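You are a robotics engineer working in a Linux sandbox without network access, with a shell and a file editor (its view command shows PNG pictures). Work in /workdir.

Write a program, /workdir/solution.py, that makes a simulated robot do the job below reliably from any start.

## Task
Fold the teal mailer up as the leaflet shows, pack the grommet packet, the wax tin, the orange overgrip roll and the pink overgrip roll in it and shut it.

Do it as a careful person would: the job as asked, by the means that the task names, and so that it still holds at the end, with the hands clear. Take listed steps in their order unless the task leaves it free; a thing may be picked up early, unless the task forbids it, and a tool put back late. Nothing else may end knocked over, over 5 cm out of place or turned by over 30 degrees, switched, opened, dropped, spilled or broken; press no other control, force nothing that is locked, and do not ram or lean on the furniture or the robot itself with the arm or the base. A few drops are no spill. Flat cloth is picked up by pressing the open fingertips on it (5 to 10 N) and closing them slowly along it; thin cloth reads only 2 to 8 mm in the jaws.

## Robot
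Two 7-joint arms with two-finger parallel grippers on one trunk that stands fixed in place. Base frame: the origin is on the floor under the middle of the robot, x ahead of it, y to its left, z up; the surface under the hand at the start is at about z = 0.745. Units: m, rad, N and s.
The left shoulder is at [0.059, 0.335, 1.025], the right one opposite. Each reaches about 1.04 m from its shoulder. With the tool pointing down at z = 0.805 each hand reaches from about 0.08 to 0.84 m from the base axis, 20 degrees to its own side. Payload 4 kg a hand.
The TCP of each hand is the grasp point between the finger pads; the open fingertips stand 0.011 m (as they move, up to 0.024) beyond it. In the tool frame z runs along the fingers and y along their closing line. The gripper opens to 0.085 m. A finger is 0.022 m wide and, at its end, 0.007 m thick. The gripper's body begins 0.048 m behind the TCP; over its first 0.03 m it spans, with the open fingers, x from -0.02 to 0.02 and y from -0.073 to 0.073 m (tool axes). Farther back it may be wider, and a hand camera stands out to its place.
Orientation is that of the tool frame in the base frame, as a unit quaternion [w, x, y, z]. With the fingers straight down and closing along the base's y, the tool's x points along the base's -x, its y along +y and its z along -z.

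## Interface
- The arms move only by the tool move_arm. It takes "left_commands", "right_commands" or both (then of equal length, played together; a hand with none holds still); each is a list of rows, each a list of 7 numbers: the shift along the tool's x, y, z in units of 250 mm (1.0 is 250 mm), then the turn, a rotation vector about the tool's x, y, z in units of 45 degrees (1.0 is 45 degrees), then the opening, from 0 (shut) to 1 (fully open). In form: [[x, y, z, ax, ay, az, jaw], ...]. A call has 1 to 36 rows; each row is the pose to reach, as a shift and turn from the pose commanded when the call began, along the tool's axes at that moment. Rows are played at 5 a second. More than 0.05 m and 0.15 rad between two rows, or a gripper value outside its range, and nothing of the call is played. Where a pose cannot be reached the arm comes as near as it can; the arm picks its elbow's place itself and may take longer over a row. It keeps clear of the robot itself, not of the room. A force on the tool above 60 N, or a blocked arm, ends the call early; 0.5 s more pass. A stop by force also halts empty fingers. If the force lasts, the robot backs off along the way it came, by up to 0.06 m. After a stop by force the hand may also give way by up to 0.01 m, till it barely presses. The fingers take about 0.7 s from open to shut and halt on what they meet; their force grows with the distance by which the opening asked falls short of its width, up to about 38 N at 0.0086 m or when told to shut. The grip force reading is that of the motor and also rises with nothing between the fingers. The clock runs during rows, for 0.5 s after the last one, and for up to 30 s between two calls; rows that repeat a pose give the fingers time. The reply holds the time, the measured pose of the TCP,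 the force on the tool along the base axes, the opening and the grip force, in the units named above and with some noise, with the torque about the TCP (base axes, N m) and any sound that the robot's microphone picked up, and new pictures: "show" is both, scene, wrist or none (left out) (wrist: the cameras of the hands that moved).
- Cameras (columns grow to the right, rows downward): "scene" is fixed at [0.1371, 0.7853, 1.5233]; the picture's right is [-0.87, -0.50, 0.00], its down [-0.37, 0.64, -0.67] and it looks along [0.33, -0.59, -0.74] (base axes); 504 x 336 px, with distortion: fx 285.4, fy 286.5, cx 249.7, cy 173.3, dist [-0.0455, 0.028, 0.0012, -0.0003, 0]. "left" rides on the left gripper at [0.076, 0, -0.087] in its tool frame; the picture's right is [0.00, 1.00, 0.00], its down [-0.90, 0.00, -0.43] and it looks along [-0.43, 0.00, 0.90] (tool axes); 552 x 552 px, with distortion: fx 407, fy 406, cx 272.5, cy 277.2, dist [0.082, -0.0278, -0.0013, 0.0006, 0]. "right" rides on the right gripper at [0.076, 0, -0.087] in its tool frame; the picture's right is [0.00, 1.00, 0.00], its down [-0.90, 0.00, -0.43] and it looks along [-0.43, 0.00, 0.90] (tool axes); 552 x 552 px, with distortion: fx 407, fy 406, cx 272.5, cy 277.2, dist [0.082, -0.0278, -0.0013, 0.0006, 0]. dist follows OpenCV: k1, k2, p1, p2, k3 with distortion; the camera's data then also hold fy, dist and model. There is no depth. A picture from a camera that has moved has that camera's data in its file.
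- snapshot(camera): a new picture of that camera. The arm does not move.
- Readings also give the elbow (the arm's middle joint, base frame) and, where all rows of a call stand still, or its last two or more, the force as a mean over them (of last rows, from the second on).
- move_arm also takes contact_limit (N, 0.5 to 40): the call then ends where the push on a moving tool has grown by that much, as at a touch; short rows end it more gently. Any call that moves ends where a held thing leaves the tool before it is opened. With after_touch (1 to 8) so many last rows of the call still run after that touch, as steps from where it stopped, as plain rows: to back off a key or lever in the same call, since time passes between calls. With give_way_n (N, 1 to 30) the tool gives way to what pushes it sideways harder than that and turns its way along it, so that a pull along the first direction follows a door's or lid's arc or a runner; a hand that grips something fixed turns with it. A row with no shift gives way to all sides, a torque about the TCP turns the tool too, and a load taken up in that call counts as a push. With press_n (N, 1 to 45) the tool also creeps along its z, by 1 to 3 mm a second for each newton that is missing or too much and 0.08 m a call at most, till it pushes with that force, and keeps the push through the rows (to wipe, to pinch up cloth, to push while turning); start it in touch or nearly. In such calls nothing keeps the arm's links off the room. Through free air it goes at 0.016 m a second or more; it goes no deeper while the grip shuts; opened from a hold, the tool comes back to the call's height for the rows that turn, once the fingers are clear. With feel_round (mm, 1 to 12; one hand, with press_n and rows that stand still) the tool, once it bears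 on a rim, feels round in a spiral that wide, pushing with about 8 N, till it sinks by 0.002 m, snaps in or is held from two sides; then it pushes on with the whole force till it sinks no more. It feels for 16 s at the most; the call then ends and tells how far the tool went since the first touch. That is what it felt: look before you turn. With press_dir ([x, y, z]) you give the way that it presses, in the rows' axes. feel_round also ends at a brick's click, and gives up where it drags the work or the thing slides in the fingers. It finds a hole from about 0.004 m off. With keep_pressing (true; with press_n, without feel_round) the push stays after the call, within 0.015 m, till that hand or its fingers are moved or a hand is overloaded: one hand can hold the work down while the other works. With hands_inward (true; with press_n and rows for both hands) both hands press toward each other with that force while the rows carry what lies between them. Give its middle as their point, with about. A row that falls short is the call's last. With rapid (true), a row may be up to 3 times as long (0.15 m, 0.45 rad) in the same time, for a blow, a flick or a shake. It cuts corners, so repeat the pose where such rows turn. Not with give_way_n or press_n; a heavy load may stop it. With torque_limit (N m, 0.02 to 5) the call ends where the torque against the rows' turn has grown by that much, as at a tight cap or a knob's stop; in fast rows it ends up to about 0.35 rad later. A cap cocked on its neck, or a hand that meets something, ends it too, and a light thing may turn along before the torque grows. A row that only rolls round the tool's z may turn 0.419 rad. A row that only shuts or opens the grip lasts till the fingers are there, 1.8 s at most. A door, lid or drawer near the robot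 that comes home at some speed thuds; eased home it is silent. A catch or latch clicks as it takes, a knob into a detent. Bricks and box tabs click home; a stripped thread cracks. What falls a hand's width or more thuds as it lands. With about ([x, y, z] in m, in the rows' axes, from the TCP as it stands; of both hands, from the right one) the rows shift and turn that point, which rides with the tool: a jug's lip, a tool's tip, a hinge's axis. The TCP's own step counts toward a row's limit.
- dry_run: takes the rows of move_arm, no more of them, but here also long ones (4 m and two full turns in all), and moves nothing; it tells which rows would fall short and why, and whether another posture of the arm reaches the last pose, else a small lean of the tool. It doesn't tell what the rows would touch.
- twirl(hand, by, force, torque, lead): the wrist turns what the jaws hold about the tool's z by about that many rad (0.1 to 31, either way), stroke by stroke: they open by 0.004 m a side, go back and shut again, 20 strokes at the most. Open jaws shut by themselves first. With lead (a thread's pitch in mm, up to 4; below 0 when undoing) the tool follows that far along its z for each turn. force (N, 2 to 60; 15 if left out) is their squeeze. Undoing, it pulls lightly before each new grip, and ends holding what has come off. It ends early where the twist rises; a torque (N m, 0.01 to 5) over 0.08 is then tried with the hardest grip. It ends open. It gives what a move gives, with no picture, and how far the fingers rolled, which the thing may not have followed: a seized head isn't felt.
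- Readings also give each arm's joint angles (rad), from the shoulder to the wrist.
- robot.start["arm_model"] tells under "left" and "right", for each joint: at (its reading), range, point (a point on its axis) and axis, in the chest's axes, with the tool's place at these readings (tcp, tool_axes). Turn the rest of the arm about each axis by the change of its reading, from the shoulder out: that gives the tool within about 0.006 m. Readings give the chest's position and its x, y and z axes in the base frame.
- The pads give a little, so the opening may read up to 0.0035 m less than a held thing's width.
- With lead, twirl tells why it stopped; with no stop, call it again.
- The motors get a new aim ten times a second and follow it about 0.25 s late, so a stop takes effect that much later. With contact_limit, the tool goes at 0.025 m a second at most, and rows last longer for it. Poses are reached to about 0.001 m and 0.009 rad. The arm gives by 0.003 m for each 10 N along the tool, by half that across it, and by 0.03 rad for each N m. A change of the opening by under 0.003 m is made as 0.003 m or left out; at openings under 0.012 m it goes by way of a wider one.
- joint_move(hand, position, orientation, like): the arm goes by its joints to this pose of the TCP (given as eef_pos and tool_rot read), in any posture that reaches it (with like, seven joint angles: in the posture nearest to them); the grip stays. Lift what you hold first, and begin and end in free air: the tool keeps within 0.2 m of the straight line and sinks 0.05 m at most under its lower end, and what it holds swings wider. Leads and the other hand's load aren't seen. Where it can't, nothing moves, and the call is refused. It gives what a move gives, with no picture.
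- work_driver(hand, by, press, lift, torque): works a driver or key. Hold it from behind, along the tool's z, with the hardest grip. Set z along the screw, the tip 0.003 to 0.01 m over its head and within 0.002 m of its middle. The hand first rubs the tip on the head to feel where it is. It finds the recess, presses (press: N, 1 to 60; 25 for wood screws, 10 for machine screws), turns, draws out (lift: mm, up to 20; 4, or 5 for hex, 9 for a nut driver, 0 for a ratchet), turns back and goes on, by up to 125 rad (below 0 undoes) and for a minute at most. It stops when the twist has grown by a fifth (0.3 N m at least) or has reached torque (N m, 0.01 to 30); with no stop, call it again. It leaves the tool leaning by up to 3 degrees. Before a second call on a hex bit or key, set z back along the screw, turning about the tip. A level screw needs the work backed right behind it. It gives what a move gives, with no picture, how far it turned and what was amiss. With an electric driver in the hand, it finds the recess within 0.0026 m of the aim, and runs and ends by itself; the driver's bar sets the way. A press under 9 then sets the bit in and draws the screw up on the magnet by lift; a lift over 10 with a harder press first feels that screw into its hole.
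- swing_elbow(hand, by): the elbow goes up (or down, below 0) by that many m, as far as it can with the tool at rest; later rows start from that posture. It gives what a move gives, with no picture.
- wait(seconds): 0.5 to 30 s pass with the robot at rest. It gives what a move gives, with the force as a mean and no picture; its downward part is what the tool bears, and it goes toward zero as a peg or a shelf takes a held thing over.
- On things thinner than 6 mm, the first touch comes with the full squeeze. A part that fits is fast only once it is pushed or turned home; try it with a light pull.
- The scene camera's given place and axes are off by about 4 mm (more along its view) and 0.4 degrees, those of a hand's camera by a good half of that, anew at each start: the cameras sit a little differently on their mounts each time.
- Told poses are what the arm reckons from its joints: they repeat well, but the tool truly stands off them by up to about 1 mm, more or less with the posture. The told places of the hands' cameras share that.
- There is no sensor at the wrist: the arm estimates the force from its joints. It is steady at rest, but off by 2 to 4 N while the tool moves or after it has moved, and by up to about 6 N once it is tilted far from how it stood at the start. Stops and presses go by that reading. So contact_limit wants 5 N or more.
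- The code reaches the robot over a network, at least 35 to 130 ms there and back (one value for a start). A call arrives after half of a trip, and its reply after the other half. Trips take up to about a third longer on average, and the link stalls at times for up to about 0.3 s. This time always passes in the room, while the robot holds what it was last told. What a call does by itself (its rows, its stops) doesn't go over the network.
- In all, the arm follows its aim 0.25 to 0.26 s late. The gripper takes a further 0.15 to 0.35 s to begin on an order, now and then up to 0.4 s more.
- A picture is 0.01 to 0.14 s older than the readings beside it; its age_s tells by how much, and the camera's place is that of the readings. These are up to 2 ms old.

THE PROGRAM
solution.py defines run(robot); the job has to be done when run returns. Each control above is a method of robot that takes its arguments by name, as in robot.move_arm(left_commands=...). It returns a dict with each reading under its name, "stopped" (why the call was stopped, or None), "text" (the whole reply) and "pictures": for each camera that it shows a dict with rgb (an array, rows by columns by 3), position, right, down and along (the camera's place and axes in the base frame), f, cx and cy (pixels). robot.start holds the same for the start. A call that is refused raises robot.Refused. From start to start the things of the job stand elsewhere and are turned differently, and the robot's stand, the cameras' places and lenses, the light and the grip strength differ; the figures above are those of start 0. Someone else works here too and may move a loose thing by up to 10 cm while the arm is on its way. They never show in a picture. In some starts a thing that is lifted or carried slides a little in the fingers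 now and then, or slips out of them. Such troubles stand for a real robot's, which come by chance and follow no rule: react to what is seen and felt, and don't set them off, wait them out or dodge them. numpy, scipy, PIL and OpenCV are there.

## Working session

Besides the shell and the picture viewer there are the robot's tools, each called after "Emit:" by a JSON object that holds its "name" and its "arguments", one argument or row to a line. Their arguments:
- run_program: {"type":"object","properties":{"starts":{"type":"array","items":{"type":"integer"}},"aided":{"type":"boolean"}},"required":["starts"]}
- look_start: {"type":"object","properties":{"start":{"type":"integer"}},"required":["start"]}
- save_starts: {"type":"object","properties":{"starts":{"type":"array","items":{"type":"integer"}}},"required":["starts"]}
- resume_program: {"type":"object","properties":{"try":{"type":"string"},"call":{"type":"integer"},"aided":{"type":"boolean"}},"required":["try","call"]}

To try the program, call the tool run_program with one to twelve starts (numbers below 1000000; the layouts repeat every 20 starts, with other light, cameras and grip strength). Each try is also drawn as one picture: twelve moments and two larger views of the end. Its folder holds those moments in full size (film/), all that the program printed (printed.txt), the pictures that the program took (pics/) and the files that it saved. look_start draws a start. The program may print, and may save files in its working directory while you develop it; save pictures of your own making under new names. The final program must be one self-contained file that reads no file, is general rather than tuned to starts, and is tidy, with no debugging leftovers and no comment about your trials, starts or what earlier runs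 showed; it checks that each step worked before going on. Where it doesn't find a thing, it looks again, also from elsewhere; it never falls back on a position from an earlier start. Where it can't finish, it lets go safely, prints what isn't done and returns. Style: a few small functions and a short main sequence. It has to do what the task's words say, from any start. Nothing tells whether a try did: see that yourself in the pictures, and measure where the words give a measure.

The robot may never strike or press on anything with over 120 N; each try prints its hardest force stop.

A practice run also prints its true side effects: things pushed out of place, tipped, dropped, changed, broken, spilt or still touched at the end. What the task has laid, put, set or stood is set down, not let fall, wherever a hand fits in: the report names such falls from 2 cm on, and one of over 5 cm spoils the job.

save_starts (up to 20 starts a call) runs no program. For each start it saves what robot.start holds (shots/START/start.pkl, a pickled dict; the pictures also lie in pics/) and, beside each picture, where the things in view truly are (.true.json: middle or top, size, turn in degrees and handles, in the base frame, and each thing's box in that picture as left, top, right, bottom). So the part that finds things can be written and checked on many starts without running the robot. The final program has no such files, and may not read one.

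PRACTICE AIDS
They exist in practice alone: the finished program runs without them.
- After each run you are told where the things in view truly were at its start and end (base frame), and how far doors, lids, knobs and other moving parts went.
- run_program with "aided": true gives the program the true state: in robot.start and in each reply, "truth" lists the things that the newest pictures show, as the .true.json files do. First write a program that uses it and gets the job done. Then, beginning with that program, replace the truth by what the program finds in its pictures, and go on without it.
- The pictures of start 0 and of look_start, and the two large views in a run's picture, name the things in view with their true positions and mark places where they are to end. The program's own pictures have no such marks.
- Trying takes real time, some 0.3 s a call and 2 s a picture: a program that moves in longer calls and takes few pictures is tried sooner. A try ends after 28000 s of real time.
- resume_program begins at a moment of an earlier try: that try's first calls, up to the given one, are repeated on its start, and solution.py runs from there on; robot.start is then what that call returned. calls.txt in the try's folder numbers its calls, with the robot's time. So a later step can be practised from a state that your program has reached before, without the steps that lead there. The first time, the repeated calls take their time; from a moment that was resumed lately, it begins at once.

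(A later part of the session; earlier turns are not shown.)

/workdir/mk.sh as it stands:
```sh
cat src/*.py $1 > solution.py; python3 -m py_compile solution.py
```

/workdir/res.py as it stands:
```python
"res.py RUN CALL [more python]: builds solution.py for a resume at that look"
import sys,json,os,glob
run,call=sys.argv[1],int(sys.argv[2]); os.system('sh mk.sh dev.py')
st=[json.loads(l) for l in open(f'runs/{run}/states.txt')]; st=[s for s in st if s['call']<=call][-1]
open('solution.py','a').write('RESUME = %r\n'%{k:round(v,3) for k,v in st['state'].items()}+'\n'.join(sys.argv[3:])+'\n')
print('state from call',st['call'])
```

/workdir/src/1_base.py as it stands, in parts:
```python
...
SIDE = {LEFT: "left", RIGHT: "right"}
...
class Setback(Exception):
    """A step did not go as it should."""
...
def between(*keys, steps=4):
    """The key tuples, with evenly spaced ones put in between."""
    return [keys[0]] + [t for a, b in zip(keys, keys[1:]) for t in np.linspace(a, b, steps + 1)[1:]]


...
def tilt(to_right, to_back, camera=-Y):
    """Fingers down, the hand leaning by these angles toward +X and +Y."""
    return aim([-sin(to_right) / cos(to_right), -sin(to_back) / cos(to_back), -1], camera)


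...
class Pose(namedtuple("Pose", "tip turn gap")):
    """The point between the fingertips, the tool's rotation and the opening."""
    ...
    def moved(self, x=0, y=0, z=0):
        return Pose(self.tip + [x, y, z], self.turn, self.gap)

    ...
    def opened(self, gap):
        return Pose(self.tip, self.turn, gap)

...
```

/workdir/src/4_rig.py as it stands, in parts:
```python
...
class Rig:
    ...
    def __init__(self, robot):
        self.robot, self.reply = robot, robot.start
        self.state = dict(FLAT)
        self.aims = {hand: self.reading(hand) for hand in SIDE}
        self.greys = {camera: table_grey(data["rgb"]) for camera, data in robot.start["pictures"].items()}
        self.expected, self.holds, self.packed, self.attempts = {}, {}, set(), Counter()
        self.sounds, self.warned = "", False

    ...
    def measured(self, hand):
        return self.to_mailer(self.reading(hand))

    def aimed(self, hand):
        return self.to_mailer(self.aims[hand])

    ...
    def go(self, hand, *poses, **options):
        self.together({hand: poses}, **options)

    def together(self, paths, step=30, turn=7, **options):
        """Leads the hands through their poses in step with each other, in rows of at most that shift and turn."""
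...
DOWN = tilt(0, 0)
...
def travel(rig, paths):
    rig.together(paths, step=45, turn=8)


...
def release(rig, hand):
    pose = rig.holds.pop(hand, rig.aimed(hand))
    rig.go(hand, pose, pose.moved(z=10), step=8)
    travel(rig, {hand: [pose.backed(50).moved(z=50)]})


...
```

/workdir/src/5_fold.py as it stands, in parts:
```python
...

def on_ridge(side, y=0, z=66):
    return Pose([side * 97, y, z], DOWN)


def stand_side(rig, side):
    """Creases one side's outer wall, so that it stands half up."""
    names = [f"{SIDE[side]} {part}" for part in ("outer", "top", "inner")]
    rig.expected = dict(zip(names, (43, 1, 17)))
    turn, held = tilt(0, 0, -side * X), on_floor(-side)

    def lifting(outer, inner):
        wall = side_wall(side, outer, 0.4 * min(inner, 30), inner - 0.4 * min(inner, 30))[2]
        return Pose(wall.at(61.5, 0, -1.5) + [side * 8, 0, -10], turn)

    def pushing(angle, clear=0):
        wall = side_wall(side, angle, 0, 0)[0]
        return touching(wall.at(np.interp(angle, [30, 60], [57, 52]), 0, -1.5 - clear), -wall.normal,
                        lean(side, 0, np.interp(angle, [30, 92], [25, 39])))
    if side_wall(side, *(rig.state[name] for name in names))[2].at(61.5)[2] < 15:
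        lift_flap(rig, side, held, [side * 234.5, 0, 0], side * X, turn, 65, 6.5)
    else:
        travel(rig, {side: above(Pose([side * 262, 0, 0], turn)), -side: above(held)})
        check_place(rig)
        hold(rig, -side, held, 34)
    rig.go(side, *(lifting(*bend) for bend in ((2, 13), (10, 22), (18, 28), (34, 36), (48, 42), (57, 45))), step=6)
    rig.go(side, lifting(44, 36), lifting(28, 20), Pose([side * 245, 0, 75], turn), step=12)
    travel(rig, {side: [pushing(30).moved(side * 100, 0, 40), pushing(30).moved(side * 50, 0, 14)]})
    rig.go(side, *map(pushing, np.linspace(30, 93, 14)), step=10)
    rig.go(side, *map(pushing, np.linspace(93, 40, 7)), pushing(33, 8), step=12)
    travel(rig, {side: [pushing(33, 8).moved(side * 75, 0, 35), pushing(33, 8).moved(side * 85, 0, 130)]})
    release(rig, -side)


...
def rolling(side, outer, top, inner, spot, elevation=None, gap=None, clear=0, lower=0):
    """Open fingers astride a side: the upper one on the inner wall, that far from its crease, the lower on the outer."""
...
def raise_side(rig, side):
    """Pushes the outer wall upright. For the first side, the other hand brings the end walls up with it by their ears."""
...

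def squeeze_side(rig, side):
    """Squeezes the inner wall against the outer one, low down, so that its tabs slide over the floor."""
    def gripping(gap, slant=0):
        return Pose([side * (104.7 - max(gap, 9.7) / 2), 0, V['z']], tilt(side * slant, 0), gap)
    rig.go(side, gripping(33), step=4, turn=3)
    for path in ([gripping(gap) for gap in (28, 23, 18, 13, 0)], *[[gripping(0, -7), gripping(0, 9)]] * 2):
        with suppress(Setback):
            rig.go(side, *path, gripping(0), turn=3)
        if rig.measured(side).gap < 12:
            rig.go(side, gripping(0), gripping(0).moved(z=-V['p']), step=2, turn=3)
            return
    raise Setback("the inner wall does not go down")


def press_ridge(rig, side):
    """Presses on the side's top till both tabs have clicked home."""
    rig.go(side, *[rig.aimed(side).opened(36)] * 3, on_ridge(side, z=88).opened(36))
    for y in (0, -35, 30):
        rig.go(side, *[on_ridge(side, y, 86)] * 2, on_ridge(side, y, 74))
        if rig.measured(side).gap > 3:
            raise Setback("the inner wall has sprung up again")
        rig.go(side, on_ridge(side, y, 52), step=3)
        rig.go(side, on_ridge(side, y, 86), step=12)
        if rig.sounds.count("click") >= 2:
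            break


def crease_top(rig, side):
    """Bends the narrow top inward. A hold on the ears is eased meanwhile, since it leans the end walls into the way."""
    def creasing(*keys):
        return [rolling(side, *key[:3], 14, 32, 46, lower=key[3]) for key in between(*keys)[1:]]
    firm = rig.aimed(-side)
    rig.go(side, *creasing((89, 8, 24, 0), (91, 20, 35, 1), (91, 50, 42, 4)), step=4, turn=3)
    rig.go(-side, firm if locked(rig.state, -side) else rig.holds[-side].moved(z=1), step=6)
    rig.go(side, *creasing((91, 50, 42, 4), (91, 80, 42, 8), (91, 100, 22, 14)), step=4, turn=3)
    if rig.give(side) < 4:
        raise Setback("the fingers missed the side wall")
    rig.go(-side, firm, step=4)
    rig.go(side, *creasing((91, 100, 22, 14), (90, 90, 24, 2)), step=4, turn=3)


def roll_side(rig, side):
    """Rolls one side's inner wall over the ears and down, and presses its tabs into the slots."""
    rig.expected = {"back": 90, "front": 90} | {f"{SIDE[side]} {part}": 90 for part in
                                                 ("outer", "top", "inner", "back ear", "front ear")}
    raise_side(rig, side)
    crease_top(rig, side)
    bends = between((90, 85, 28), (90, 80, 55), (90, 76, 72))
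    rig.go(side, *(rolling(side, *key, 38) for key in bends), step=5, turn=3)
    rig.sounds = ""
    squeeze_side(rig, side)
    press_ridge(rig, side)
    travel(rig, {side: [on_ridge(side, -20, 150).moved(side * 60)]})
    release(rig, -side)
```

```bash
cd /workdir; W=300 ./lg 051 'raise_side|roll_side|crease|squeeze|press_r|^==look' | sed -e 's/TRUE x=[0-9]* y=[0-9]* yaw=-[0-9]*/T/; s/B=54 F=62 lbe=81//' | sed -n '4,24p'; ls runs/051_start7/pics | grep scene.png | tr '\n' ' '
```

```text
#13 raise_side:836 L[-183 -1 44] d[0.3 -0.6 0.6] g20 F[-1 -2 2] q[-1.557, 1.88, -1.733, 1.447, 0.819, 1.588, 3.019] R[109 5 80] d[0.3 -0.2 -0.2] g80 F[2 0 1] T lbe=81 lfe=80 lW=6 lO=44 lI=20 rbe=77 rfe=81
#14 raise_side:837 L[-110 0 65] d[-0.1 -0.3 0.4] g46 F[-2 -2 0] R[108 1 51] d[-0.6 1.4 4.2] g13 F[3 2 7] T lbe=81 lfe=90 lW=6 lO=90 lT=4 lI=23 rbe=78 rfe=82
#15 raise_side:838 R[108 4 44] d[-1.4 3.7 12.6] g17 F[3 2 16] T lbe=81 lfe=90 lW=-5 lO=90 lT=4 lI=23 rbe=78 rfe=83 rW=-1
#16 crease_top:876 L[-96 0 50] d[-1 -0.1 3.7] g47 F[-4 -4 6] Rhold F[2 2 16] T lbe=81 lfe=90 lW=-4 lO=90 lT=47 lI=41 rbe=79 rfe=83 rW=-1
#17 crease_top:877 R[110 0 53] d[0.6 0.4 1.2] g17 F[1 2 2] T lbe=81 lfe=90 lW=-4 lO=90 lT=50 lI=40 rbe=76 rfe=80 rW=-1
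#18 crease_top:878 L[-94 1 35] d[0.7 0.5 11.1] g50 F[1 -3 23] Rhold F[1 2 2] T lbe=81 lfe=90 lW=-4 lO=90 lT=95 lI=29 rbe=76 rfe=80 rW=-1
#19 crease_top:881 R[106 2 45] d[-3.3 2.2 13.5] g19 F[1 0 16] T lbe=81 lfe=90 lW=-4 lO=90 lT=99 lI=26 rbe=80 rfe=84 rW=-1
#20 crease_top:882 L[-95 0 39] d[0 -0.4 0.5] g48 F[0 -3 0] Rhold F[2 0 15] T lbe=81 lfe=90 lW=-4 lO=90 lT=96 lI=23 rbe=80 rfe=84 rW=-1
#21 roll_side:892 L[-89 0 33] d[0 -0.2 0.2] g30 F[0 0 1] Rhold F[1 0 16] T lbe=81 lfe=90 lW=-4 lO=90 lT=98 lI=46 rbe=80 rfe=84 rW=-1 rO=1
#22 squeeze_side:848 L[-88 0 14] d[-0.1 -0.4 1.9] g33 F[1 0 2] Rhold F[2 0 16] T F=91 lbe=81 lfe=90 lW=-4 lO=90 lT=99 lI=55 rbe=80 rfe=84 rW=-1 rO=1
#23 squeeze_side:851 L[-97 0 13] d[3.1 0.3 0.8] g21 F[5 -1 2] Rhold F[0 1 15] T F=91 lbe=81 lfe=90 lW=-4 lO=89 lT=83 lI=85 rbe=78 rfe=82 rW=-1 rO=1
#24 squeeze_side:851 L[-102 0 13] d[-1.9 -0.1 0.6] g9 F[-2 1 2] Rhold F[0 2 15] T F=91 lbe=81 lfe=90 lW=-4 lO=90 lT=69 lI=111 rbe=78 rfe=82 rW=-1
#25 squeeze_side:853 L[-102 0 13] d[-1.8 -0.1 3.6] g9 F[-2 -1 10] Rhold F[0 2 15] T F=91 lbe=81 lfe=90 lW=-4 lO=90 lT=69 lI=111 rbe=78 rfe=82 rW=-1
#26 press_ridge:860 L[-97 0 89] d[0.1 -0.1 0.9] g36 F[-1 -1 0] Rhold F[1 1 13] T tilt=1 F=91 lbe=81 lfe=90 lW=-4 lO=88 lT=70 lI=78 rbe=78 rfe=82 rW=-1 rO=1
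#27 press_ridge:862 L[-97 -1 74] d[0.2 -0.6 -0.1] g0 F[1 -1 0] Rhold F[1 1 13] T tilt=1 F=91 lbe=81 lfe=90 lW=-4 lO=88 lT=70 lI=76 rbe=78 rfe=82 rW=-1 rO=1
#28 press_ridge:865 L[-91 1 61] d[5.8 1.3 9.2] g0 F[7 -1 19] Rhold F[0 2 13] T F=91 lbe=81 lfe=90 lW=-4 lO=88 lT=80 lI=67 rbe=78 rfe=82 rW=-1 rO=1
#29 press_ridge:866 L[-97 0 86] d[0.2 -0.3 0.2] g0 F[0 1 0] Rhold F[2 1 12] T F=91 lbe=81 lfe=90 lW=-4 lO=87 lT=75 lI=66 rbe=76 rfe=80 rW=-1 rO=1
#30 press_ridge:862 L[-97 -36 74] d[-0.2 -0.6 -0.1] g0 F[2 1 0] Rhold F[1 1 12] T F=91 lbe=81 lfe=90 lW=-4 lO=87 lT=74 lI=66 rbe=76 rfe=80 rW=-1 rO=1
#31 press_ridge:865 L[-94 -34 61] d[3.3 1.2 8.7] g0 F[5 -2 22] Rhold F[0 1 12] T F=91 lbe=81 lfe=90 lW=-4 lO=87 lT=75 lI=67 rbe=76 rfe=80 rW=-1 rO=1
#32 press_ridge:866 L[-97 -35 86] d[0.3 -0.5 0.2] g0 F[0 0 0] Rhold F[1 0 12] T F=91 lbe=81 lfe=90 lW=-4 lO=87 lT=74 lI=67 rbe=76 rfe=80 rW=-1 rO=1
#33 press_ridge:862 L[-97 30 74] d[0.3 0.4 0.4] g0 F[1 -1 1] Rhold F[3 1 13] T F=91 lbe=81 lfe=89 lW=-4 lO=50 lT=56 lI=60 rbe=74 rfe=77 rW=-1
201_scene.png 209_scene.png 210_scene.png 213_scene.png 214_scene.png 215_scene.png 216_scene.png 217_scene.png 218_scene.png 219_scene.png 220_scene.png 221_scene.png 222_scene.png 223_scene.png 224_scene.png 225_scene.png 226_scene.png 227_scene.png 228_scene.png 229_scene.png 230_scene.png 231_scene.png 232_scene.png 233_scene.png 234_scene.png 235_scene.png 236_scene.png 
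```

```bash
cd /workdir && grep -A14 "^#33" runs/036*/log.txt | cut -c1-260; cat runs/035*/log.txt | cut -c1-260; tail -30 runs/033*/log.txt | cut -c1-200; ls runs | grep -E "^03[6-7]"; head -30 runs/037*/log.txt | cut -c1-220
```

```text
#33  R[100.   -0.6  27.9] d[ 0.  -0.6 -1.1] a0.3 F[ 0. -1.  1.] hold[-2. -2.  1.] stopped in row 5 (right hand): the held thing left the tool; the commanded pose is now the measured one 
   TRUE ([0.46, 0.203, 0.751], -92.0, 2) F=91.2 lI=105.8 lO=89.8 lT=73.3 lW=4.5 lbe=89.6 lfe=89.6 rO=2.5 rbe=69.7 rfe=67.0
#1 reset left [ 0.1 -0.1 -0.1] dt 0.9
#2  L[-96.8  -0.2  76.3] d[ 0.2 -0.2  0.3] a0.3 F[-0.  2. -1.] 
   TRUE ([0.46, 0.203, 0.751], -92.0, 2) L=-0.6 lI=104.4 lO=89.8 lT=74.7 lW=4.5 lbe=89.6 lfe=89.6 rO=2.5 rbe=69.7 rfe=67.0
#3  L[-97.2  -0.3  68.6] d[-0.2 -0.3  0.6] a0.3 F[-1.  2.  1.] 
   TRUE ([0.46, 0.204, 0.747], -92.0, 0) L=-0.6 lI=103.4 lO=89.8 lT=75.7 lW=4.5 lbe=89.6 lfe=89.6 rO=1.3 rbe=69.5 rfe=67.0
#4  L[-97.4   0.1  66.5] d[-0.4  0.1  3.5] a0.2 F[-2. -1.  9.] heard: click, click 
   TRUE ([0.46, 0.204, 0.746], -92.0, 0) L=-0.6 lI=99.1 lO=89.8 lT=80.1 lW=4.5 lbe=89.6 lfe=89.6 rO=0.8 rbe=69.4 rfe=66.8
#5  L[-97.3   0.1  66.2] d[-0.3  0.1  8.2] a0.3 F[-1. -2. 18.] 
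   TRUE ([0.46, 0.204, 0.746], -92.0, 0) L=-0.6 lI=97.4 lO=89.9 lT=81.9 lW=4.5 lbe=89.6 lfe=89.6 rO=0.8 rbe=69.2 rfe=66.7
#6  L[-96.2  -0.1  64.9] d[ 0.8 -0.1 12.9] a0.4 F[-3. -4. 28.] 
   TRUE ([0.46, 0.204, 0.746], -92.0, 0) L=-0.6 lI=86.3 lO=90.4 lT=94.1 lW=4.5 lbe=90.0 lfe=90.0 rO=0.8 rbe=69.1 rfe=66.5
#7  L[-97.   -0.1  84.8] d[ 0.  -0.1 -0.2] a0.3 F[-1. -1. -2.] 
   TRUE ([0.46, 0.203, 0.751], -92.0, 2) L=-0.6 lI=86.3 lO=90.3 lT=94.1 lW=4.5 lbe=89.9 lfe=89.9 rO=2.4 rbe=68.8 rfe=66.2
#8  R[118.6   0.2  98.4] d[  0.2  -3.3 -12.9] a0.4 F[-1. -2. -1.] 
   TRUE ([0.46, 0.204, 0.746], -93.0, 0) L=-0.6 lI=86.4 lO=89.6 lT=92.9 lW=4.5 lbe=89.6 lfe=89.6 rbe=66.3 rfe=62.3
#8  R[115.5   2.6  45.1] d[-2.7  2.6 11. ] a0.8 F[ 0. -2. 17.] 
   TRUE ([0.462, 0.2, 0.747], -92.0, 0) F=92.0 lI=49.4 lO=88.4 lT=11.5 lW=-4.1 lbe=89.6 lfe=89.6 rW=-1.1 rbe=73.3 rfe=69.8
#9  L[-85.4   0.4  51.1] d[-0.3  0.4  2. ] a0.2 F[-2. -2.  2.] hold[-1. -1. 16.] 
   TRUE ([0.462, 0.2, 0.746], -92.0, 0) B=91.8 lI=80.4 lO=89.3 lT=15.2 lW=-4.1 lbe=89.6 lfe=89.6 rW=-1.1 rbe=73.8 rfe=70.3
   w 52.8 1.6
#10  L[-87.4   0.5  41.1] d[0.2 0.5 0.9] a0.3 F[ 0. -1.  2.] hold[ 2. -2. 13.] 
   TRUE ([0.462, 0.2, 0.746], -92.0, 0) B=91.6 lI=114.5 lO=89.0 lT=14.7 lW=-4.1 lbe=89.6 lfe=89.6 rW=-1.3 rbe=72.3 rfe=68.9
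   w 37.1 0.9
#11  L[-90.8   0.   36.9] d[1.6 0.  1.9] a0.5 F[3. 0. 1.] hold[ 2. -2. 13.] 
   TRUE ([0.462, 0.2, 0.746], -92.0, 0) B=91.5 lI=135.6 lO=89.7 lT=12.8 lW=-4.1 lbe=89.6 lfe=89.6 rW=-1.3 rbe=72.4 rfe=69.0
   w 25.6 2.0
#12  L[-93.5   0.3  35.2] d[3.7 0.3 3.8] a0.4 F[ 5. -1.  9.] hold[ 0. -1. 12.] 
   TRUE ([0.462, 0.201, 0.746], -92.0, 0) B=91.5 lI=132.4 lO=90.5 lT=31.4 lW=-4.1 lbe=90.1 lfe=90.1 rW=-1.3 rbe=72.3 rfe=68.8
   w 16.0 10.2
#13  L[-101.5    0.5   34.5] d[-1.6  0.5  4.9] a2.0 F[-5. -2. 12.] hold[ 1. -1. 13.] 
   TRUE ([0.462, 0.201, 0.746], -92.0, 0) B=91.4 F=91.4 lI=123.2 lO=90.5 lT=56.2 lbe=90.0 lfe=90.0 rW=-1.3 rbe=72.2 rfe=68.8
   w 17.9 35.3
#14  L[-97.1   0.3  33.3] d[2.9 0.3 4.3] a0.2 F[6. 0. 7.] hold[ 1. -1. 13.] 
   TRUE ([0.462, 0.201, 0.746], -92.0, 0) B=91.4 F=91.4 lI=121.2 lO=90.4 lT=58.2 lW=-4.1 lfe=89.9 rW=-1.3 rbe=72.2 rfe=68.7
   w 9.3 28.7
#15  L[-97.1   0.4  33.2] d[ 2.9  0.4 14.2] a0.4 F[ 4. -4. 29.] hold[ 0. -1. 12.] 
   TRUE ([0.462, 0.201, 0.746], -92.0, 0) B=91.4 F=91.4 lI=120.4 lO=90.4 lT=59.1 lW=-4.1 lfe=89.9 rW=-1.3 rbe=72.1 rfe=68.7
   w 9.3 29.7
#16  L[-99.8  -0.4  29.4] d[ 0.2 -0.4  0.4] a0.3 F[ 1. -0. -0.] hold[ 1. -1. 13.] 
   TRUE ([0.462, 0.201, 0.746], -92.0, 0) B=91.4 F=91.4 lI=119.5 lO=90.2 lT=54.1 lW=-4.1 lfe=89.8 rW=-1.3 rbe=72.1 rfe=68.6
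#17  L[-98.4  -0.9  98.8] d[ 1.6 -0.9 -0.2] a0.4 F[ 7. -0. -4.] hold[-2.  0.  8.] 
   TRUE ([0.462, 0.219, 0.776], -92.0, 17) B=86.4 F=85.4 lI=119.7 lO=89.3 lT=40.1 lW=-4.1 lfe=89.5 rO=16.8 rT=0.6 rW=-1.3 rbe=70.2 rfe=67.0
#18 release R[118.5   0.1  99.2] d[ 0.4  0.1 -0.9] a0.3 F[-1. -0.  0.] 
#19 snap scene
   TRUE ([0.463, 0.218, 0.772], -92.0, 11) B=84.0 F=84.0 lI=99.3 lO=85.1 lT=33.6 lW=-4.1 lfe=88.8 rO=7.8 rT=1.6 rW=-1.3 rbe=63.8 rfe=58.8
036_start11
037_start11
   TRUE ([0.462, 0.203, 0.746], -93.0, 0) B=87.5 F=87.9 lI=86.4 lO=89.6 lT=92.9 lfe=89.6 rI=109.4 rO=90.0 rT=70.7 rbe=89.6 rfe=89.6
#1  L[-50.   -4.4 107.1] d[ 0.6 -0.1 -0.9] a0.2 F[ 0. -2. -2.] R[100.1  -0.6  85. ] d[ 0.1 -0.6 -0. ] a0.5 F[ 0. -0. -0.] 
   TRUE ([0.462, 0.203, 0.746], -93.0, 0) lI=86.4 lO=89.6 lT=92.9 lW=4.4 lfe=89.6 rI=100.5 rO=89.6 rT=78.7 rbe=89.6 rfe=89.6
#2 reset left [ 0.2 -0.3 -0.4] dt 0.9
#3 reset right [ 0.   1.2 -1.4] dt 0.9
#4  R[96.9 -0.  74.6] d[-0.1 -0.   0.6] a0.2 F[-1. -1.  1.] 
#5  R[95.3  0.5 65.7] d[-1.7  0.5 13.7] a0.4 F[ 4. -3. 21.] heard: click, click 
   TRUE ([0.462, 0.203, 0.746], -93.0, 0) lI=86.7 lO=89.6 lT=92.7 lW=4.4 lfe=89.6 rI=85.7 rO=90.4 rT=94.1 rbe=90.0 rfe=90.0
#6  R[249.9 -50.9 150. ] d[-0.1 -0.9 -0. ] a0.2 F[-0. -1.  0.] 
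   TRUE ([0.462, 0.203, 0.746], -93.0, 0) B=89.0 F=89.0 lI=86.7 lO=89.6 lT=92.7 lW=4.4 lfe=89.6 rT=93.9
#7  L[-100.    0.   35.] d[ 0.  0. -0.] a0.2 F[ 1. -0. -1.] 
#8  L[-99.9   0.1  34.4] d[ 0.1  0.1 -0.6] a0.2 F[ 1. -0. -1.] 
#9  L[-99.6  -0.   34.7] d[ 0.4 -0.  -0.3] a0.4 F[-0.  0. -1.] 
   TRUE ([0.539, 0.165, 0.747], -87.0, 0) B=89.0 F=89.1 lI=87.6 lO=89.6 lT=92.8 lW=4.4 lfe=89.6 rI=85.5 rT=93.9
#10  L[-99.7  -0.   35.4] d[ 0.3 -0.   0.4] a0.4 F[-1.  0.  0.] 
#11  L[-100.4    0.5  115.4] d[-0.4  0.5  0.4] a0.5 F[-1. -2. -3.] 
#12  L[-200.   -20.   190.4] d[0.  0.  0.4] a0.3 F[ 1. -0. -0.] 
   TRUE ([0.54, 0.165, 0.746], -87.0, 0) lI=87.7 lO=89.6 lT=91.6 lW=4.4 lfe=89.6 rI=85.5 rO=89.6 rT=93.9 rfe=89.6
#13 snap right
   TRUE ([0.54, 0.165, 0.746], -87.0, 0) lI=87.7 lO=89.6 lT=91.6 lW=4.4 lfe=89.6 rI=85.5 rO=89.6 rT=93.9 rfe=89.6
#14  R[ 294.2 -109.2   13.4] d[-0.5  0.4 -0.6] a0.1 F[0. 0. 1.] 
#15  R[ 294.8 -109.2   14.1] d[0.1 0.4 0.1] a0.1 F[-0.  0.  1.] 
   w 39.0 22.2
#16  R[-27.8 -23.5  14. ] d[0.2 0.5 5.5] a0.3 F[ 2. -3.  8.] 
   w 39.0 [ 2. -3.  8.]
#17  R[-28.  -23.5   8.1] d[ 0.   0.5 -0.4] a0.3 F[ 0. -1.  1.] 
#18  R[-28.4 -24.3 119. ] d[-0.4 -0.3  0.5] a0.3 F[-1. -1.  0.] 
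   TRUE ([0.54, 0.165, 0.746], -87.0, 0) B=89.1 F=89.1 lI=87.7 lO=89.6 lT=91.6 lW=4.4 lfe=89.6 rT=93.8
#19  R[302.6 -27.4  14.4] d[-0.4 -0.5  0.4] a0.2 F[-0. -0.  1.] 
#20  R[302.5 -26.7  14.7] d[-0.5  0.2  0.7] a0.3 F[-0. -2.  2.] 
```

```bash
cd /workdir && python3 - <<'EOF'
p='src/5_fold.py'; s=open(p).read()
a=s.index('def squeeze_side'); b=s.index('def crease_top')
crease=s[b:s.index('def roll_side')]
s=s[:a]+crease.replace("def crease_top(rig, side):","def crease_top(rig, side, firm):").replace("    firm = rig.aimed(-side)\n","")+'''def squeeze_side(rig, side):
    """Squeezes the inner wall against the outer one. Rocking the shut hand lifts the tabs over the floor."""
    def gripping(gap, slant=0):
        return Pose([side * (104.7 - max(gap, 9.7) / 2), 0, 13], tilt(side * slant, 0), gap)
    rig.go(side, gripping(33), step=4, turn=3)
    closing = [gripping(gap, -6) for gap in (33, 28, 23, 18)]
    for slant in (6, 9, 12):
        with suppress(Setback):
            rig.go(side, *closing, *[gripping(0, -6)] * 2, gripping(0, slant), gripping(0), turn=3)
        if rig.measured(side).gap < 12:
            return
        closing = []
    raise Setback("the inner wall does not go down")


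def seat_tabs(rig, side, firm):
    """Lets go so that the inner finger keeps the inner wall in place and drags its tabs into the slots."""
    wall = Pose(rig.measured(side).tip, DOWN)
    path = [wall, wall.moved(side * 5), *[wall.moved(side * 7).opened(14)] * 3, wall.moved(side * 8, 0, -5).opened(14)]
    rig.together({side: path, -side: [firm] * len(path)}, step=3, turn=3)
    return rig.measured(side).tip[0] - side * 5


def press_ridge(rig, side, x):
    """Presses on the side's top till both tabs have clicked home."""
    rig.go(side, *[Pose([x + side * 3, 0, 12], DOWN, 36)] * 3, Pose([x + side * 3, 0, 88], DOWN, 36))
    for y in (0, -35, 30):
        ridge = Pose([x, y, 66], DOWN)
        rig.go(side, *[ridge.moved(z=20)] * 2, ridge.moved(z=8))
        if rig.measured(side).gap > 3:
            raise Setback("the inner wall has sprung up again")
        rig.go(side, ridge.moved(z=-14), step=3)
        rig.go(side, ridge.moved(z=20), step=12)
        if rig.sounds.count("click") >= 2:
            break
    travel(rig, {side: [ridge.moved(side * 60, -20, 84)]})


def roll_side(rig, side):
    """Rolls one side's inner wall over the ears and down, and presses its tabs into the slots."""
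    rig.expected = {"back": 90, "front": 90} | {f"{SIDE[side]} {part}": 90 for part in
                                                 ("outer", "top", "inner", "back ear", "front ear")}
    raise_side(rig, side)
    firm, rig.sounds = rig.aimed(-side), ""
    crease_top(rig, side, firm)
    rig.go(side, *(rolling(side, *key, 38) for key in between((90, 85, 28), (90, 80, 55), (90, 76, 72))), step=5, turn=3)
    squeeze_side(rig, side)
    press_ridge(rig, side, seat_tabs(rig, side, firm))
    release(rig, -side)

'''
a=s.index('def on_ridge'); b=s.index('def stand_side'); s=s[:a]+s[b:]
open(p,'w').write(s)
p='src/4_rig.py'; s=open(p).read()
s=s.replace("""for hand in SIDE}
            self.holds = {}
""","""for hand in SIDE}
""")
open(p,'w').write(s)
EOF
grep -n on_ridge src/*; sh mk.sh; python3 fake.py k sides 0 | tail -8
python3 res.py 049_start7 166 "SHOW={'raise_side','roll_side','crease_top','squeeze_side','seat_tabs','press_ridge','fold_lid','shut_lid'}" "MAXSET=1" "STOP=lambda rig: rig.reply['time']>330 and not locked(rig.state,LEFT)"
```

```text
The mailer is folded, packed and shut.
layout 0 (0.356, 0.292, -71.0) 85 calls 693 rows
   look lj7 0.09@571, maxy -0.83@571
   stand_side-1 maxy -0.87@789
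   roll_side-1 lj6 0.18@894, lj7 0.04@894, maxy -0.85@894
state from call 166
```

Emit:
{"name": "resume_program", "arguments": {
  "try": "049_start7",
  "call": 166,
  "aided": true
}}

```text
start 7: the program ran to its end; ended at 770 s after 297 calls; force stops 0; side effects: none; picture: runs/052_start7/film.png
truly, at the start (base frame, m): teal mailer middle [0.459, 0.258, 0.746], turned -84.0 degrees; grommet packet middle [0.373, -0.117, 0.765], turned 87.0 degrees; teal mailer inside top [0.463, 0.258, 0.748], turned -84.0 degrees; wax tin middle [0.384, -0.034, 0.764], turned 83.0 degrees; orange overgrip roll middle [0.472, -0.13, 0.767], turned 83.0 degrees; pink overgrip roll middle [0.483, -0.046, 0.767], turned 103.0 degrees; teal mailer left outer wall middle [0.446, 0.392, 0.746], turned to 0.0 degrees (shut 90.0, open 0.0); teal mailer left back ear middle [0.543, 0.396, 0.746], turned to 0.0 degrees (shut 90.0, open 0.0); teal mailer left wall top middle [0.443, 0.427, 0.746], turned to 0.0 degrees (shut 90.0, open 0.0); teal mailer back wall middle [0.557, 0.267, 0.746], turned to -0.0 degrees (shut 90.0, open 0.0); teal mailer left inner wall middle [0.439, 0.461, 0.746], turned to 0.0 degrees (shut 90.0, open 0.0); teal mailer left front ear middle [0.35, 0.377, 0.746], turned to -0.0 degrees (shut 90.0, open 0.0); teal mailer left lid wing middle [0.643, 0.392, 0.746], turned to 0.0 degrees (shut 90.0, open 0.0); teal mailer front wall middle [0.362, 0.248, 0.746], turned to 0.0 degrees (shut 90.0, open 0.0); teal mailer lid middle [0.653, 0.277, 0.746], turned to 0.0 degrees (shut 90.0, open 0.0); order board middle [0.426, -0.082, 0.749], turned 83.0 degrees
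truly, at the end (base frame, m): teal mailer middle [0.441, 0.241, 0.746], turned -82.0 degrees; grommet packet middle [0.417, 0.269, 0.759], turned 98.0 degrees; teal mailer inside top [0.445, 0.241, 0.748], turned -82.0 degrees; wax tin middle [0.474, 0.213, 0.758], turned 92.0 degrees; orange overgrip roll middle [0.42, 0.205, 0.761], turned 92.0 degrees; pink overgrip roll middle [0.483, -0.047, 0.767], turned 103.0 degrees; teal mailer tuck flap middle [0.512, 0.251, 0.967], turned to 0.1 degrees (shut 90.0, open 0.0); teal mailer right lid wing middle [0.526, 0.136, 0.876], turned to -0.5 degrees (shut 90.0, open 0.0); teal mailer left lid wing middle [0.494, 0.365, 0.876], turned to -3.4 degrees (shut 90.0, open 0.0); teal mailer lid middle [0.51, 0.25, 0.874], turned to -0.7 degrees (shut 90.0, open 0.0); teal mailer right wall top middle [0.456, 0.141, 0.81], turned to 88.8 degrees (shut 90.0, open 0.0); teal mailer left wall top middle [0.427, 0.34, 0.809], turned to 91.6 degrees (shut 90.0, open 0.0); teal mailer right front ear middle [0.419, 0.136, 0.777], turned to 89.6 degrees (shut 90.0, open 0.0); teal mailer left front ear middle [0.39, 0.334, 0.777], turned to 89.6 degrees (shut 90.0, open 0.0); teal mailer right outer wall middle [0.456, 0.138, 0.778], turned to 89.6 degrees (shut 90.0, open 0.0); teal mailer right inner wall middle [0.455, 0.145, 0.779], turned to 90.6 degrees (shut 90.0, open 0.0)
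truly, parts that move: teal mailer left outer wall turns from 90 (shut) to 0 (open) degrees: 0 at the start, 0 to 90.4 on the way, 89.6 at the end; teal mailer left back ear turns from 90 (shut) to 0 (open) degrees: 0 at the start, 0 to 89.6 on the way, 89.6 at the end; teal mailer left wall top turns from 90 (shut) to 0 (open) degrees: 0 at the start, -0.3 to 98.8 on the way, 91.6 at the end; teal mailer back wall turns from 90 (shut) to 0 (open) degrees: -0 at the start, -0 to 91.2 on the way, 89.2 at the end; teal mailer left inner wall turns from 90 (shut) to 0 (open) degrees: 0 at the start, 0 to 109.3 on the way, 87.7 at the end; teal mailer left front ear turns from 90 (shut) to 0 (open) degrees: -0 at the start, -0 to 90.6 on the way, 89.6 at the end; teal mailer left lid wing turns from 90 (shut) to 0 (open) degrees: 0 at the start, -4.5 to 5.6 on the way, -3.4 at the end; teal mailer front wall turns from 90 (shut) to 0 (open) degrees: 0 at the start, 0 to 91.2 on the way, 89.3 at the end
Setback in 'pack': the pink overgrip roll is no longer where it was.
```

```bash
cd /workdir; W=290 ./lg 052 'raise_side|roll_side|crease|squeeze|seat|press_r|^==look' | sed -e 's/TRUE x=[0-9]* y=[0-9]* yaw=-[0-9]*/T/; s/B=54 F=62 lbe=81//' | sed -n '10,45p'
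```

```text
#19 crease_top:848 R[106 1 45] d[-3.1 1 13] g18 F[2 0 16] T lbe=81 lfe=91 lW=-4 lO=90 lT=98 lI=27 rbe=79 rfe=83
#20 crease_top:849 L[-95 -1 39] d[0 -0.5 -0.1] g46 F[0 -2 1] Rhold F[2 0 15] T lbe=81 lfe=90 lW=-4 lO=90 lT=96 lI=23 rbe=80 rfe=83
#21 roll_side:897 L[-90 0 35] d[-0.3 0.2 1.4] g30 F[0 -1 2] Rhold F[0 1 14] T lbe=81 lfe=90 lW=-4 lO=90 lT=97 lI=46 rbe=80 rfe=83 rO=1
#22 squeeze_side:856 L[-88 0 14] d[0.1 -0.4 0.8] g33 F[0 0 2] Rhold F[0 1 14] T F=91 lbe=81 lfe=90 lW=-4 lO=90 lT=99 lI=55 rbe=79 rfe=83 rO=1
#23 squeeze_side:860 L[-100 0 13] d[-0.6 -0 0.5] g9 F[-1 -1 3] Rhold F[0 2 13] T F=91 lbe=81 lfe=90 lW=-4 lO=90 lT=71 lI=109 rbe=79 rfe=82 rO=1
#24 seat_tabs:871 L[-107 0 10] d[1.6 0.3 1.3] g15 F[6 0 2] R[106 1 43] d[-2.9 1.5 11] g19 F[0 1 13] T F=91 lbe=81 lfe=90 lW=-4 lO=90 lT=73 lI=108 rbe=76 rfe=79 rO=1
#25 press_ridge:877 L[-105 0 89] d[0.2 -0.2 0.8] g36 F[2 0 0] Rhold F[1 0 14] T tilt=1 F=91 lbe=81 lfe=90 lW=-4 lO=90 lT=73 lI=106 rbe=76 rfe=79 rO=1
#26 press_ridge:880 L[-101 0 74] d[0.7 -0.2 -0] g0 F[1 -2 0] Rhold F[1 0 14] T tilt=1 F=91 lbe=81 lfe=90 lW=-4 lO=90 lT=73 lI=106 rbe=76 rfe=79 rO=1
#27 press_ridge:883 L[-101 0 65] d[0.9 0.3 13] g0 F[1 -4 28] Rhold F[0 0 13] heard: click, click T F=91 lbe=81 lfe=90 lW=-4 lO=90 lT=94 lI=86 rbe=76 rfe=79 rO=1
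#28 press_ridge:884 L[-102 0 86] d[-0 -0.2 -0.1] g0 F[2 -3 -1] Rhold F[2 -1 14] T F=91 lbe=81 lfe=90 lW=-4 lO=90 lT=94 lI=86 rbe=76 rfe=79 rO=1
#29 press_ridge:887 L[-162 -20 150] d[0.2 -0.3 0.2] g0 F[2 0 -1] Rhold F[3 -1 14] T tilt=1 B=91 F=91 L=-1 lbe=81 lfe=90 lW=-4 lO=90 lT=94 lI=86 rbe=76 rfe=79 rO=1
==look #36 t=360 cpu=0.4 T B=91 F=91 L=-1 lbe=81 lfe=90 lW=-4 lO=90 lT=93 lI=86 rbe=73 rfe=76 | ERR x-0.5 y-0.7 yaw+0.3 lbe+8.6 lW+10.3 lT-3.0 lI+3.7 rbe+6.0 rfe+4.1
==look #63 t=412 cpu=0.4 T B=91 F=91 L=-1 lbe=81 lfe=90 lW=-4 lO=90 lT=93 lI=86 rbe=74 rfe=77 | ERR x+0.3 y-0.1 yaw+0.3 B-2.8 lbe+8.6 lW+10.0 lT-2.9 lI+3.7 rbe+4.7 rfe+3.0 rT+5.7 rI+5.0
==look #83 t=453 cpu=0.4 T B=87 F=88 L=-1 lbe=90 lfe=90 lW=-4 lO=90 lT=93 lI=86 rbe=75 rfe=78 rO=2 rT=4 rI=10 | ERR x-0.6 y-0.0 yaw+0.2 lW+9.7 lT-2.9 lI+3.6 rbe+4.3 rfe+2.6 rT+3.8 rI-3.8
==look #103 t=493 cpu=0.5 T B=87 F=88 L=-1 lbe=90 lfe=90 lW=-4 lO=90 lT=93 lI=86 rbe=76 rfe=78 rO=3 rT=4 rI=11 | ERR x-0.2 y-1.1 yaw+0.3 lW+9.4 lT-2.8 lI+3.6 rbe+2.9 rT+5.0 rI-2.8
==look #123 t=533 cpu=0.4 T B=87 F=87 L=-1 lbe=90 lfe=90 lW=-3 lO=90 lT=93 lI=86 rbe=76 rfe=83 rO=5 rT=10 rI=16 | ERR x-0.1 y-1.1 yaw-0.2 lW+8.9 lT-2.8 lI+3.5 rbe+2.9 rfe-3.2 rO+36.6 rT-5.2 rI+5.3
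#124 raise_side:823 L[-33 -5 43] d[-0.1 -0 -0.2] g0 F[0 -2 1] R[225 -1 63] d[0.4 -0.6 -0.5] g21 F[-1 2 -1] T B=87 F=87 L=-1 lbe=90 lfe=90 lW=-3 lO=90 lT=93 lI=86 rbe=76 rfe=83 rO=5 rT=10 rI=16
#131 raise_side:826 Lhold F[-1 -8 34] R[110 0 65] d[-0.2 -0.3 0.1] g47 F[0 0 0] T B=87 F=87 L=-1 lbe=90 lfe=90 lW=-3 lO=90 lT=93 lI=86 rbe=89 rfe=89 rO=88 rT=13 rI=18
#132 crease_top:843 Lhold F[-1 -7 34] R[94 0 49] d[-1.4 -0.1 3.4] g46 F[0 0 4] T B=87 F=87 L=-1 lbe=90 lfe=90 lW=-3 lO=90 lT=93 lI=86 rbe=90 rfe=90 rO=90 rT=55 rI=33
#133 crease_top:844 L[-34 -5 7] d[0.4 0.5 13.2] g0 F[-1 -7 34] T B=87 F=87 L=-1 lbe=90 lfe=90 lW=-3 lO=90 lT=93 lI=86 rbe=90 rfe=90 rO=90 rT=55 rI=33
#134 crease_top:845 Lhold F[-1 -7 34] R[93 0 34] d[-2.4 0.5 10.9] g48 F[-3 0 12] T B=87 F=87 L=-1 lbe=90 lfe=90 lW=-3 lO=90 lT=93 lI=86 rbe=90 rfe=90 rO=90 rT=99 rI=24
#135 crease_top:848 L[-34 -4 7] d[0.4 0.6 13.2] g0 F[-1 -7 34] T B=87 F=87 L=-1 lbe=90 lfe=90 lW=-3 lO=90 lT=93 lI=86 rbe=90 rfe=90 rO=90 rT=99 rI=24
#136 crease_top:849 Lhold F[-1 -8 34] R[95 0 40] d[-0.7 0.1 1] g45 F[-1 2 2] T B=87 F=87 L=-1 lbe=90 lfe=90 lW=-3 lO=90 lT=93 lI=86 rbe=89 rfe=89 rO=86 rT=91 rI=24
#137 roll_side:897 Lhold F[0 -7 34] R[89 0 35] d[-0.6 0 1.9] g30 F[2 1 3] T B=87 F=87 L=-1 lbe=90 lfe=90 lW=-3 lO=90 lT=93 lI=86 rbe=90 rfe=90 rO=90 rT=99 rI=42
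#138 squeeze_side:856 Lhold F[-1 -7 34] R[88 -1 14] d[-0.5 -0.7 0.6] g33 F[-1 0 2] T B=87 F=87 L=-1 lbe=90 lfe=90 lW=-3 lO=90 lT=93 lI=86 rbe=90 rfe=90 rO=90 rT=99 rI=55
#139 squeeze_side:860 Lhold F[0 -7 34] R[100 1 14] d[0.2 1.4 0.9] g9 F[-2 3 2] T B=87 F=87 L=-1 lbe=90 lfe=90 lW=-3 lO=90 lT=93 lI=86 rbe=90 rfe=90 rO=90 rT=79 rI=102
#140 seat_tabs:871 L[-34 -4 7] d[0.7 0.8 13.2] g0 F[0 -7 35] R[103 0 12] d[-4.8 -1.1 3.4] g16 F[-8 3 4] heard: click, click T B=87 F=88 L=-1 lbe=90 lfe=90 lW=-3 lO=90 lT=93 lI=87 rbe=90 rfe=90 rO=90 rT=81 rI=100
#141 press_ridge:877 Lhold F[0 -7 34] R[101 0 88] d[0 0.5 0.3] g36 F[0 0 0] T B=89 F=89 L=-1 lbe=90 lfe=90 lW=-3 lO=90 lT=93 lI=87 rbe=90 rfe=90 rO=90 rT=81 rI=98
#142 press_ridge:880 Lhold F[0 -8 35] R[98 0 74] d[-0.2 -0.3 0.3] g0 F[1 1 3] T B=89 F=89 L=-1 lbe=90 lfe=90 lW=-3 lO=90 lT=93 lI=87 rbe=90 rfe=90 rO=90 rT=81 rI=98
#143 press_ridge:883 Lhold F[0 -7 34] R[97 1 65] d[-1.5 0.8 13.1] g0 F[1 -4 17] T B=89 F=89 L=-1 lbe=90 lfe=90 lW=-3 lO=90 lT=93 lI=87 rbe=90 rfe=90 rO=90 rT=89 rI=91
#144 press_ridge:884 Lhold F[0 -7 34] R[98 1 86] d[-0 0.7 -0.1] g0 F[0 1 2] T B=89 F=89 L=-1 lbe=90 lfe=90 lW=-3 lO=90 lT=93 lI=87 rbe=90 rfe=90 rO=90 rT=89 rI=91
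#145 press_ridge:887 Lhold F[-1 -7 35] R[158 -20 150] d[-0.3 0.4 0.3] g0 F[1 1 1] T B=89 F=89 L=-1 lbe=90 lfe=90 lW=-3 lO=90 lT=93 lI=87 rbe=90 rfe=90 rO=90 rT=89 rI=91
==look #152 t=584 cpu=0.4 T B=89 F=89 L=-1 lbe=90 lfe=90 lW=-3 lO=90 lT=93 lI=87 rbe=90 rfe=90 rO=90 rT=89 rI=91 | ERR x-0.3 y+0.3 yaw-0.4 lW+8.4 lT-2.5 lI+3.3
==look #165 t=600 cpu=0.4 T B=89 F=89 L=-1 lbe=90 lfe=90 lW=-3 lO=90 lT=92 lI=88 rbe=90 rfe=90 rO=90 rT=89 rI=91 | ERR x-0.6 y-0.2 yaw+0.1 lW+7.8
==look #190 t=636 cpu=0.4 T B=89 F=89 L=-1 lbe=90 lfe=90 lW=-3 lO=90 lT=92 lI=88 rbe=90 rfe=90 rO=90 rT=89 rI=91 | ERR x-0.2 y+0.1 yaw+0.1 lW+7.2
==look #233 t=691 cpu=0.4 T B=89 F=89 L=-1 lbe=90 lfe=90 lW=-3 lO=90 lT=92 lI=88 rbe=90 rfe=90 rO=90 rT=89 rI=91 | ERR x-0.2 y-0.1 yaw+0.1 lW+6.6
```

```bash
cd /workdir && N=200 W=230 ./lg 052 'pick_up|put_in|set_down|~~|items|pack' | cut -c1-230
```

```text
--- 052_start7
 items grommet 410,-183,20 y164 t0 | wax 332,-154,19 y160 t0 | orange 445,-89,22 y160 t0 | pink 366,-60,22 y180 t0
 items grommet 344,-117,20 y169 t0 | wax 263,-95,19 y165 t0 | orange 371,-21,22 y165 t0 | pink 289,2,22 y185 t0
#166 pack:1015 L[-178 -47 292] d[-1.2 0.1 -0.5] g0 F[1 -1 1]
~~sight #169 grommet packet (array([373.4, -118.5, 9]), 86) true [373, -117, 20, 87.0, 0] err [0.4 -1.5 0]
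~~sight #172 grommet packet (array([372.9, -118.2, 9]), 86) true [373, -117, 20, 87.0, 0] err [-0.1 -1.2 0]
#173 pick_up:966 R[344 -119 47] d[-0.4 0.4 -0.4] g60 F[0 1 2]
#174 pick_up:967 R[345 -117 18] d[-0.1 -0.4 -0.8] g60 F[0 0 1]
#175 pick_up:970 R[345 -117 21] d[0.3 0.1 1.8] g39 F[0 3 -1]
#176 put_in:1000 R[174 -19 53] d[-0.6 0.1 1.1] g39 F[1 -2 0]
#178 put_in:1002 R[-32 -19 91] d[0 -0.4 0.8] g39 F[0 1 -2]
#179 put_in:1003 R[-32 -19 47] d[0.3 -0.1 0.6] g39 F[1 1 0]
#180 set_down:985 R[-32 -18 15] d[0.2 0.5 4.6] g39 F[1 1 6]
#181 set_down:987 R[-32 -19 10] d[-0.1 0.4 -0.1] g47 F[-3 2 0]
#182 set_down:988 R[-32 -19 110] d[0.3 0.2 0.5] g47 F[0 0 0]
~~sight #185 grommet packet (array([417.7, 268.5, 0]), 99) true [417, 269, 14, 98.0, 0] err [0.7 -0.5 -3]
 items grommet -32,-20,14 y180 t0 | wax 263,-95,19 y165 t0 | orange 371,-21,22 y165 t0 | pink 289,2,22 y185 t0
#191 pack:1015 L[-178 -47 292] d[-0.8 0.1 0.2] g0 F[1 -1 1]
~~sight #194 wax tin None true [384, -34, 19, 83.0, 0] err None
~~sight #197 wax tin None true [384, -34, 19, 83.0, 0] err None
~~sight #200 wax tin None true [384, -34, 19, 83.0, 0] err None
~~sight #203 wax tin None true [384, -34, 19, 83.0, 0] err None
~~sight #206 wax tin None true [384, -34, 19, 83.0, 0] err None
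~~sight #209 wax tin None true [384, -34, 19, 83.0, 0] err None
~~sight #212 wax tin (array([380.3, -34.2, 9]), 0) true [384, -34, 19, 83.0, 0] err [-3.7 -0.2 0.5]
~~sight #215 wax tin (array([382.5, -35.1, 9]), 0) true [384, -34, 19, 83.0, 0] err [-1.5 -1.1 0.5]
#216 pick_up:966 R[263 -104 46] d[-0.5 -0.3 -0.1] g72 F[1 1 2]
#217 pick_up:967 R[264 -97 20] d[0 -0.4 0.5] g72 F[0 3 -1]
#218 pick_up:970 R[264 -97 21] d[-0.2 -0.2 1.6] g48 F[2 2 1]
#219 put_in:1000 R[175 26 54] d[-0.1 -1 1.6] g48 F[1 1 0]
#221 put_in:1002 R[32 27 91] d[-0.2 -0 1.3] g48 F[0 2 -1]
#222 put_in:1003 R[32 26 47] d[0.1 -0.7 1.2] g48 F[0 1 0]
#223 set_down:985 R[32 27 15] d[-0.3 0.2 4.6] g48 F[1 -1 4]
#224 set_down:987 R[32 27 10] d[-0.5 -0.2 -0.1] g56 F[0 1 1]
#225 set_down:988 R[32 27 110] d[0.4 0 -0.3] g56 F[1 3 0]
~~sight #228 wax tin (array([473.2, 212.3, 0]), 0) true [474, 213, 13, 92.0, 0] err [-0.8 -0.7 -2.5]
 items grommet -32,-20,14 y180 t0 | wax 31,29,13 y174 t0 | orange 371,-21,22 y165 t0 | pink 289,2,22 y185 t0
#234 pack:1015 L[-177 -47 292] d[-0.1 -0.1 -0.3] g0 F[0 -2 0]
~~sight #237 orange overgrip roll None true [472, -130, 22, 83.0, 0] err None
~~sight #240 orange overgrip roll None true [472, -130, 22, 83.0, 0] err None
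~~sight #243 orange overgrip roll None true [472, -130, 22, 83.0, 0] err None
~~sight #246 orange overgrip roll None true [472, -130, 22, 83.0, 0] err None
~~sight #249 orange overgrip roll None true [472, -130, 22, 83.0, 0] err None
~~sight #252 orange overgrip roll (array([472 , -129.6, 9]), 0) true [472, -130, 22, 83.0, 0] err [0 0.4 0]
~~sight #255 orange overgrip roll (array([471.6, -131.1, 9]), 0) true [472, -130, 22, 83.0, 0] err [-0.4 -1.1 -0]
#256 pick_up:966 R[372 -23 46] d[0.1 -0 -0.8] g65 F[-1 1 1]
#257 pick_up:967 R[371 -22 18] d[-0.4 -0.7 -0.6] g65 F[2 1 2]
#258 pick_up:970 R[371 -22 20] d[-0.4 -0.4 1.2] g40 F[0 2 0]
#259 put_in:1000 R[176 -27 53] d[0.6 0.3 0.7] g40 F[2 0 -1]
#261 put_in:1002 R[32 -27 90] d[0.3 -0 0.5] g40 F[1 0 3]
#262 put_in:1003 R[32 -28 46] d[0.1 -0.6 0.3] g40 F[1 1 2]
#263 set_down:985 R[32 -28 14] d[-0.3 -0.8 4] g40 F[2 0 5]
#264 set_down:987 R[32 -27 10] d[0.4 -0.1 -0.4] g52 F[1 1 0]
#265 set_down:988 R[32 -27 110] d[0 0 0.3] g52 F[0 0 0]
~~sight #268 orange overgrip roll (array([419.6, 204.6, 0]), 0) true [420, 205, 16, 92.0, 0] err [-0.4 -0.4 -3]
 items grommet -31,-20,14 y180 t0 | wax 32,29,13 y174 t0 | orange 33,-26,16 y174 t0 | pink 291,2,22 y185 t0
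#274 pack:1015 L[-178 -47 292] d[-0.7 0.3 0.1] g0 F[2 -2 0]
~~sight #277 pink overgrip roll None true [483, -47, 22, 103.0, 0] err None
~~sight #280 pink overgrip roll None true [483, -47, 22, 103.0, 0] err None
~~sight #283 pink overgrip roll None true [483, -47, 22, 103.0, 0] err None
~~sight #286 pink overgrip roll (array([482 , -48.9, 9]), 0) true [483, -47, 22, 103.0, 0] err [-1 -1.9 0]
~~sight #289 pink overgrip roll None true [483, -47, 22, 103.0, 0] err None
 items grommet -31,-20,14 y180 t0 | wax 32,29,13 y174 t0 | orange 33,-26,16 y174 t0 | pink 291,2,22 y185 t0
```

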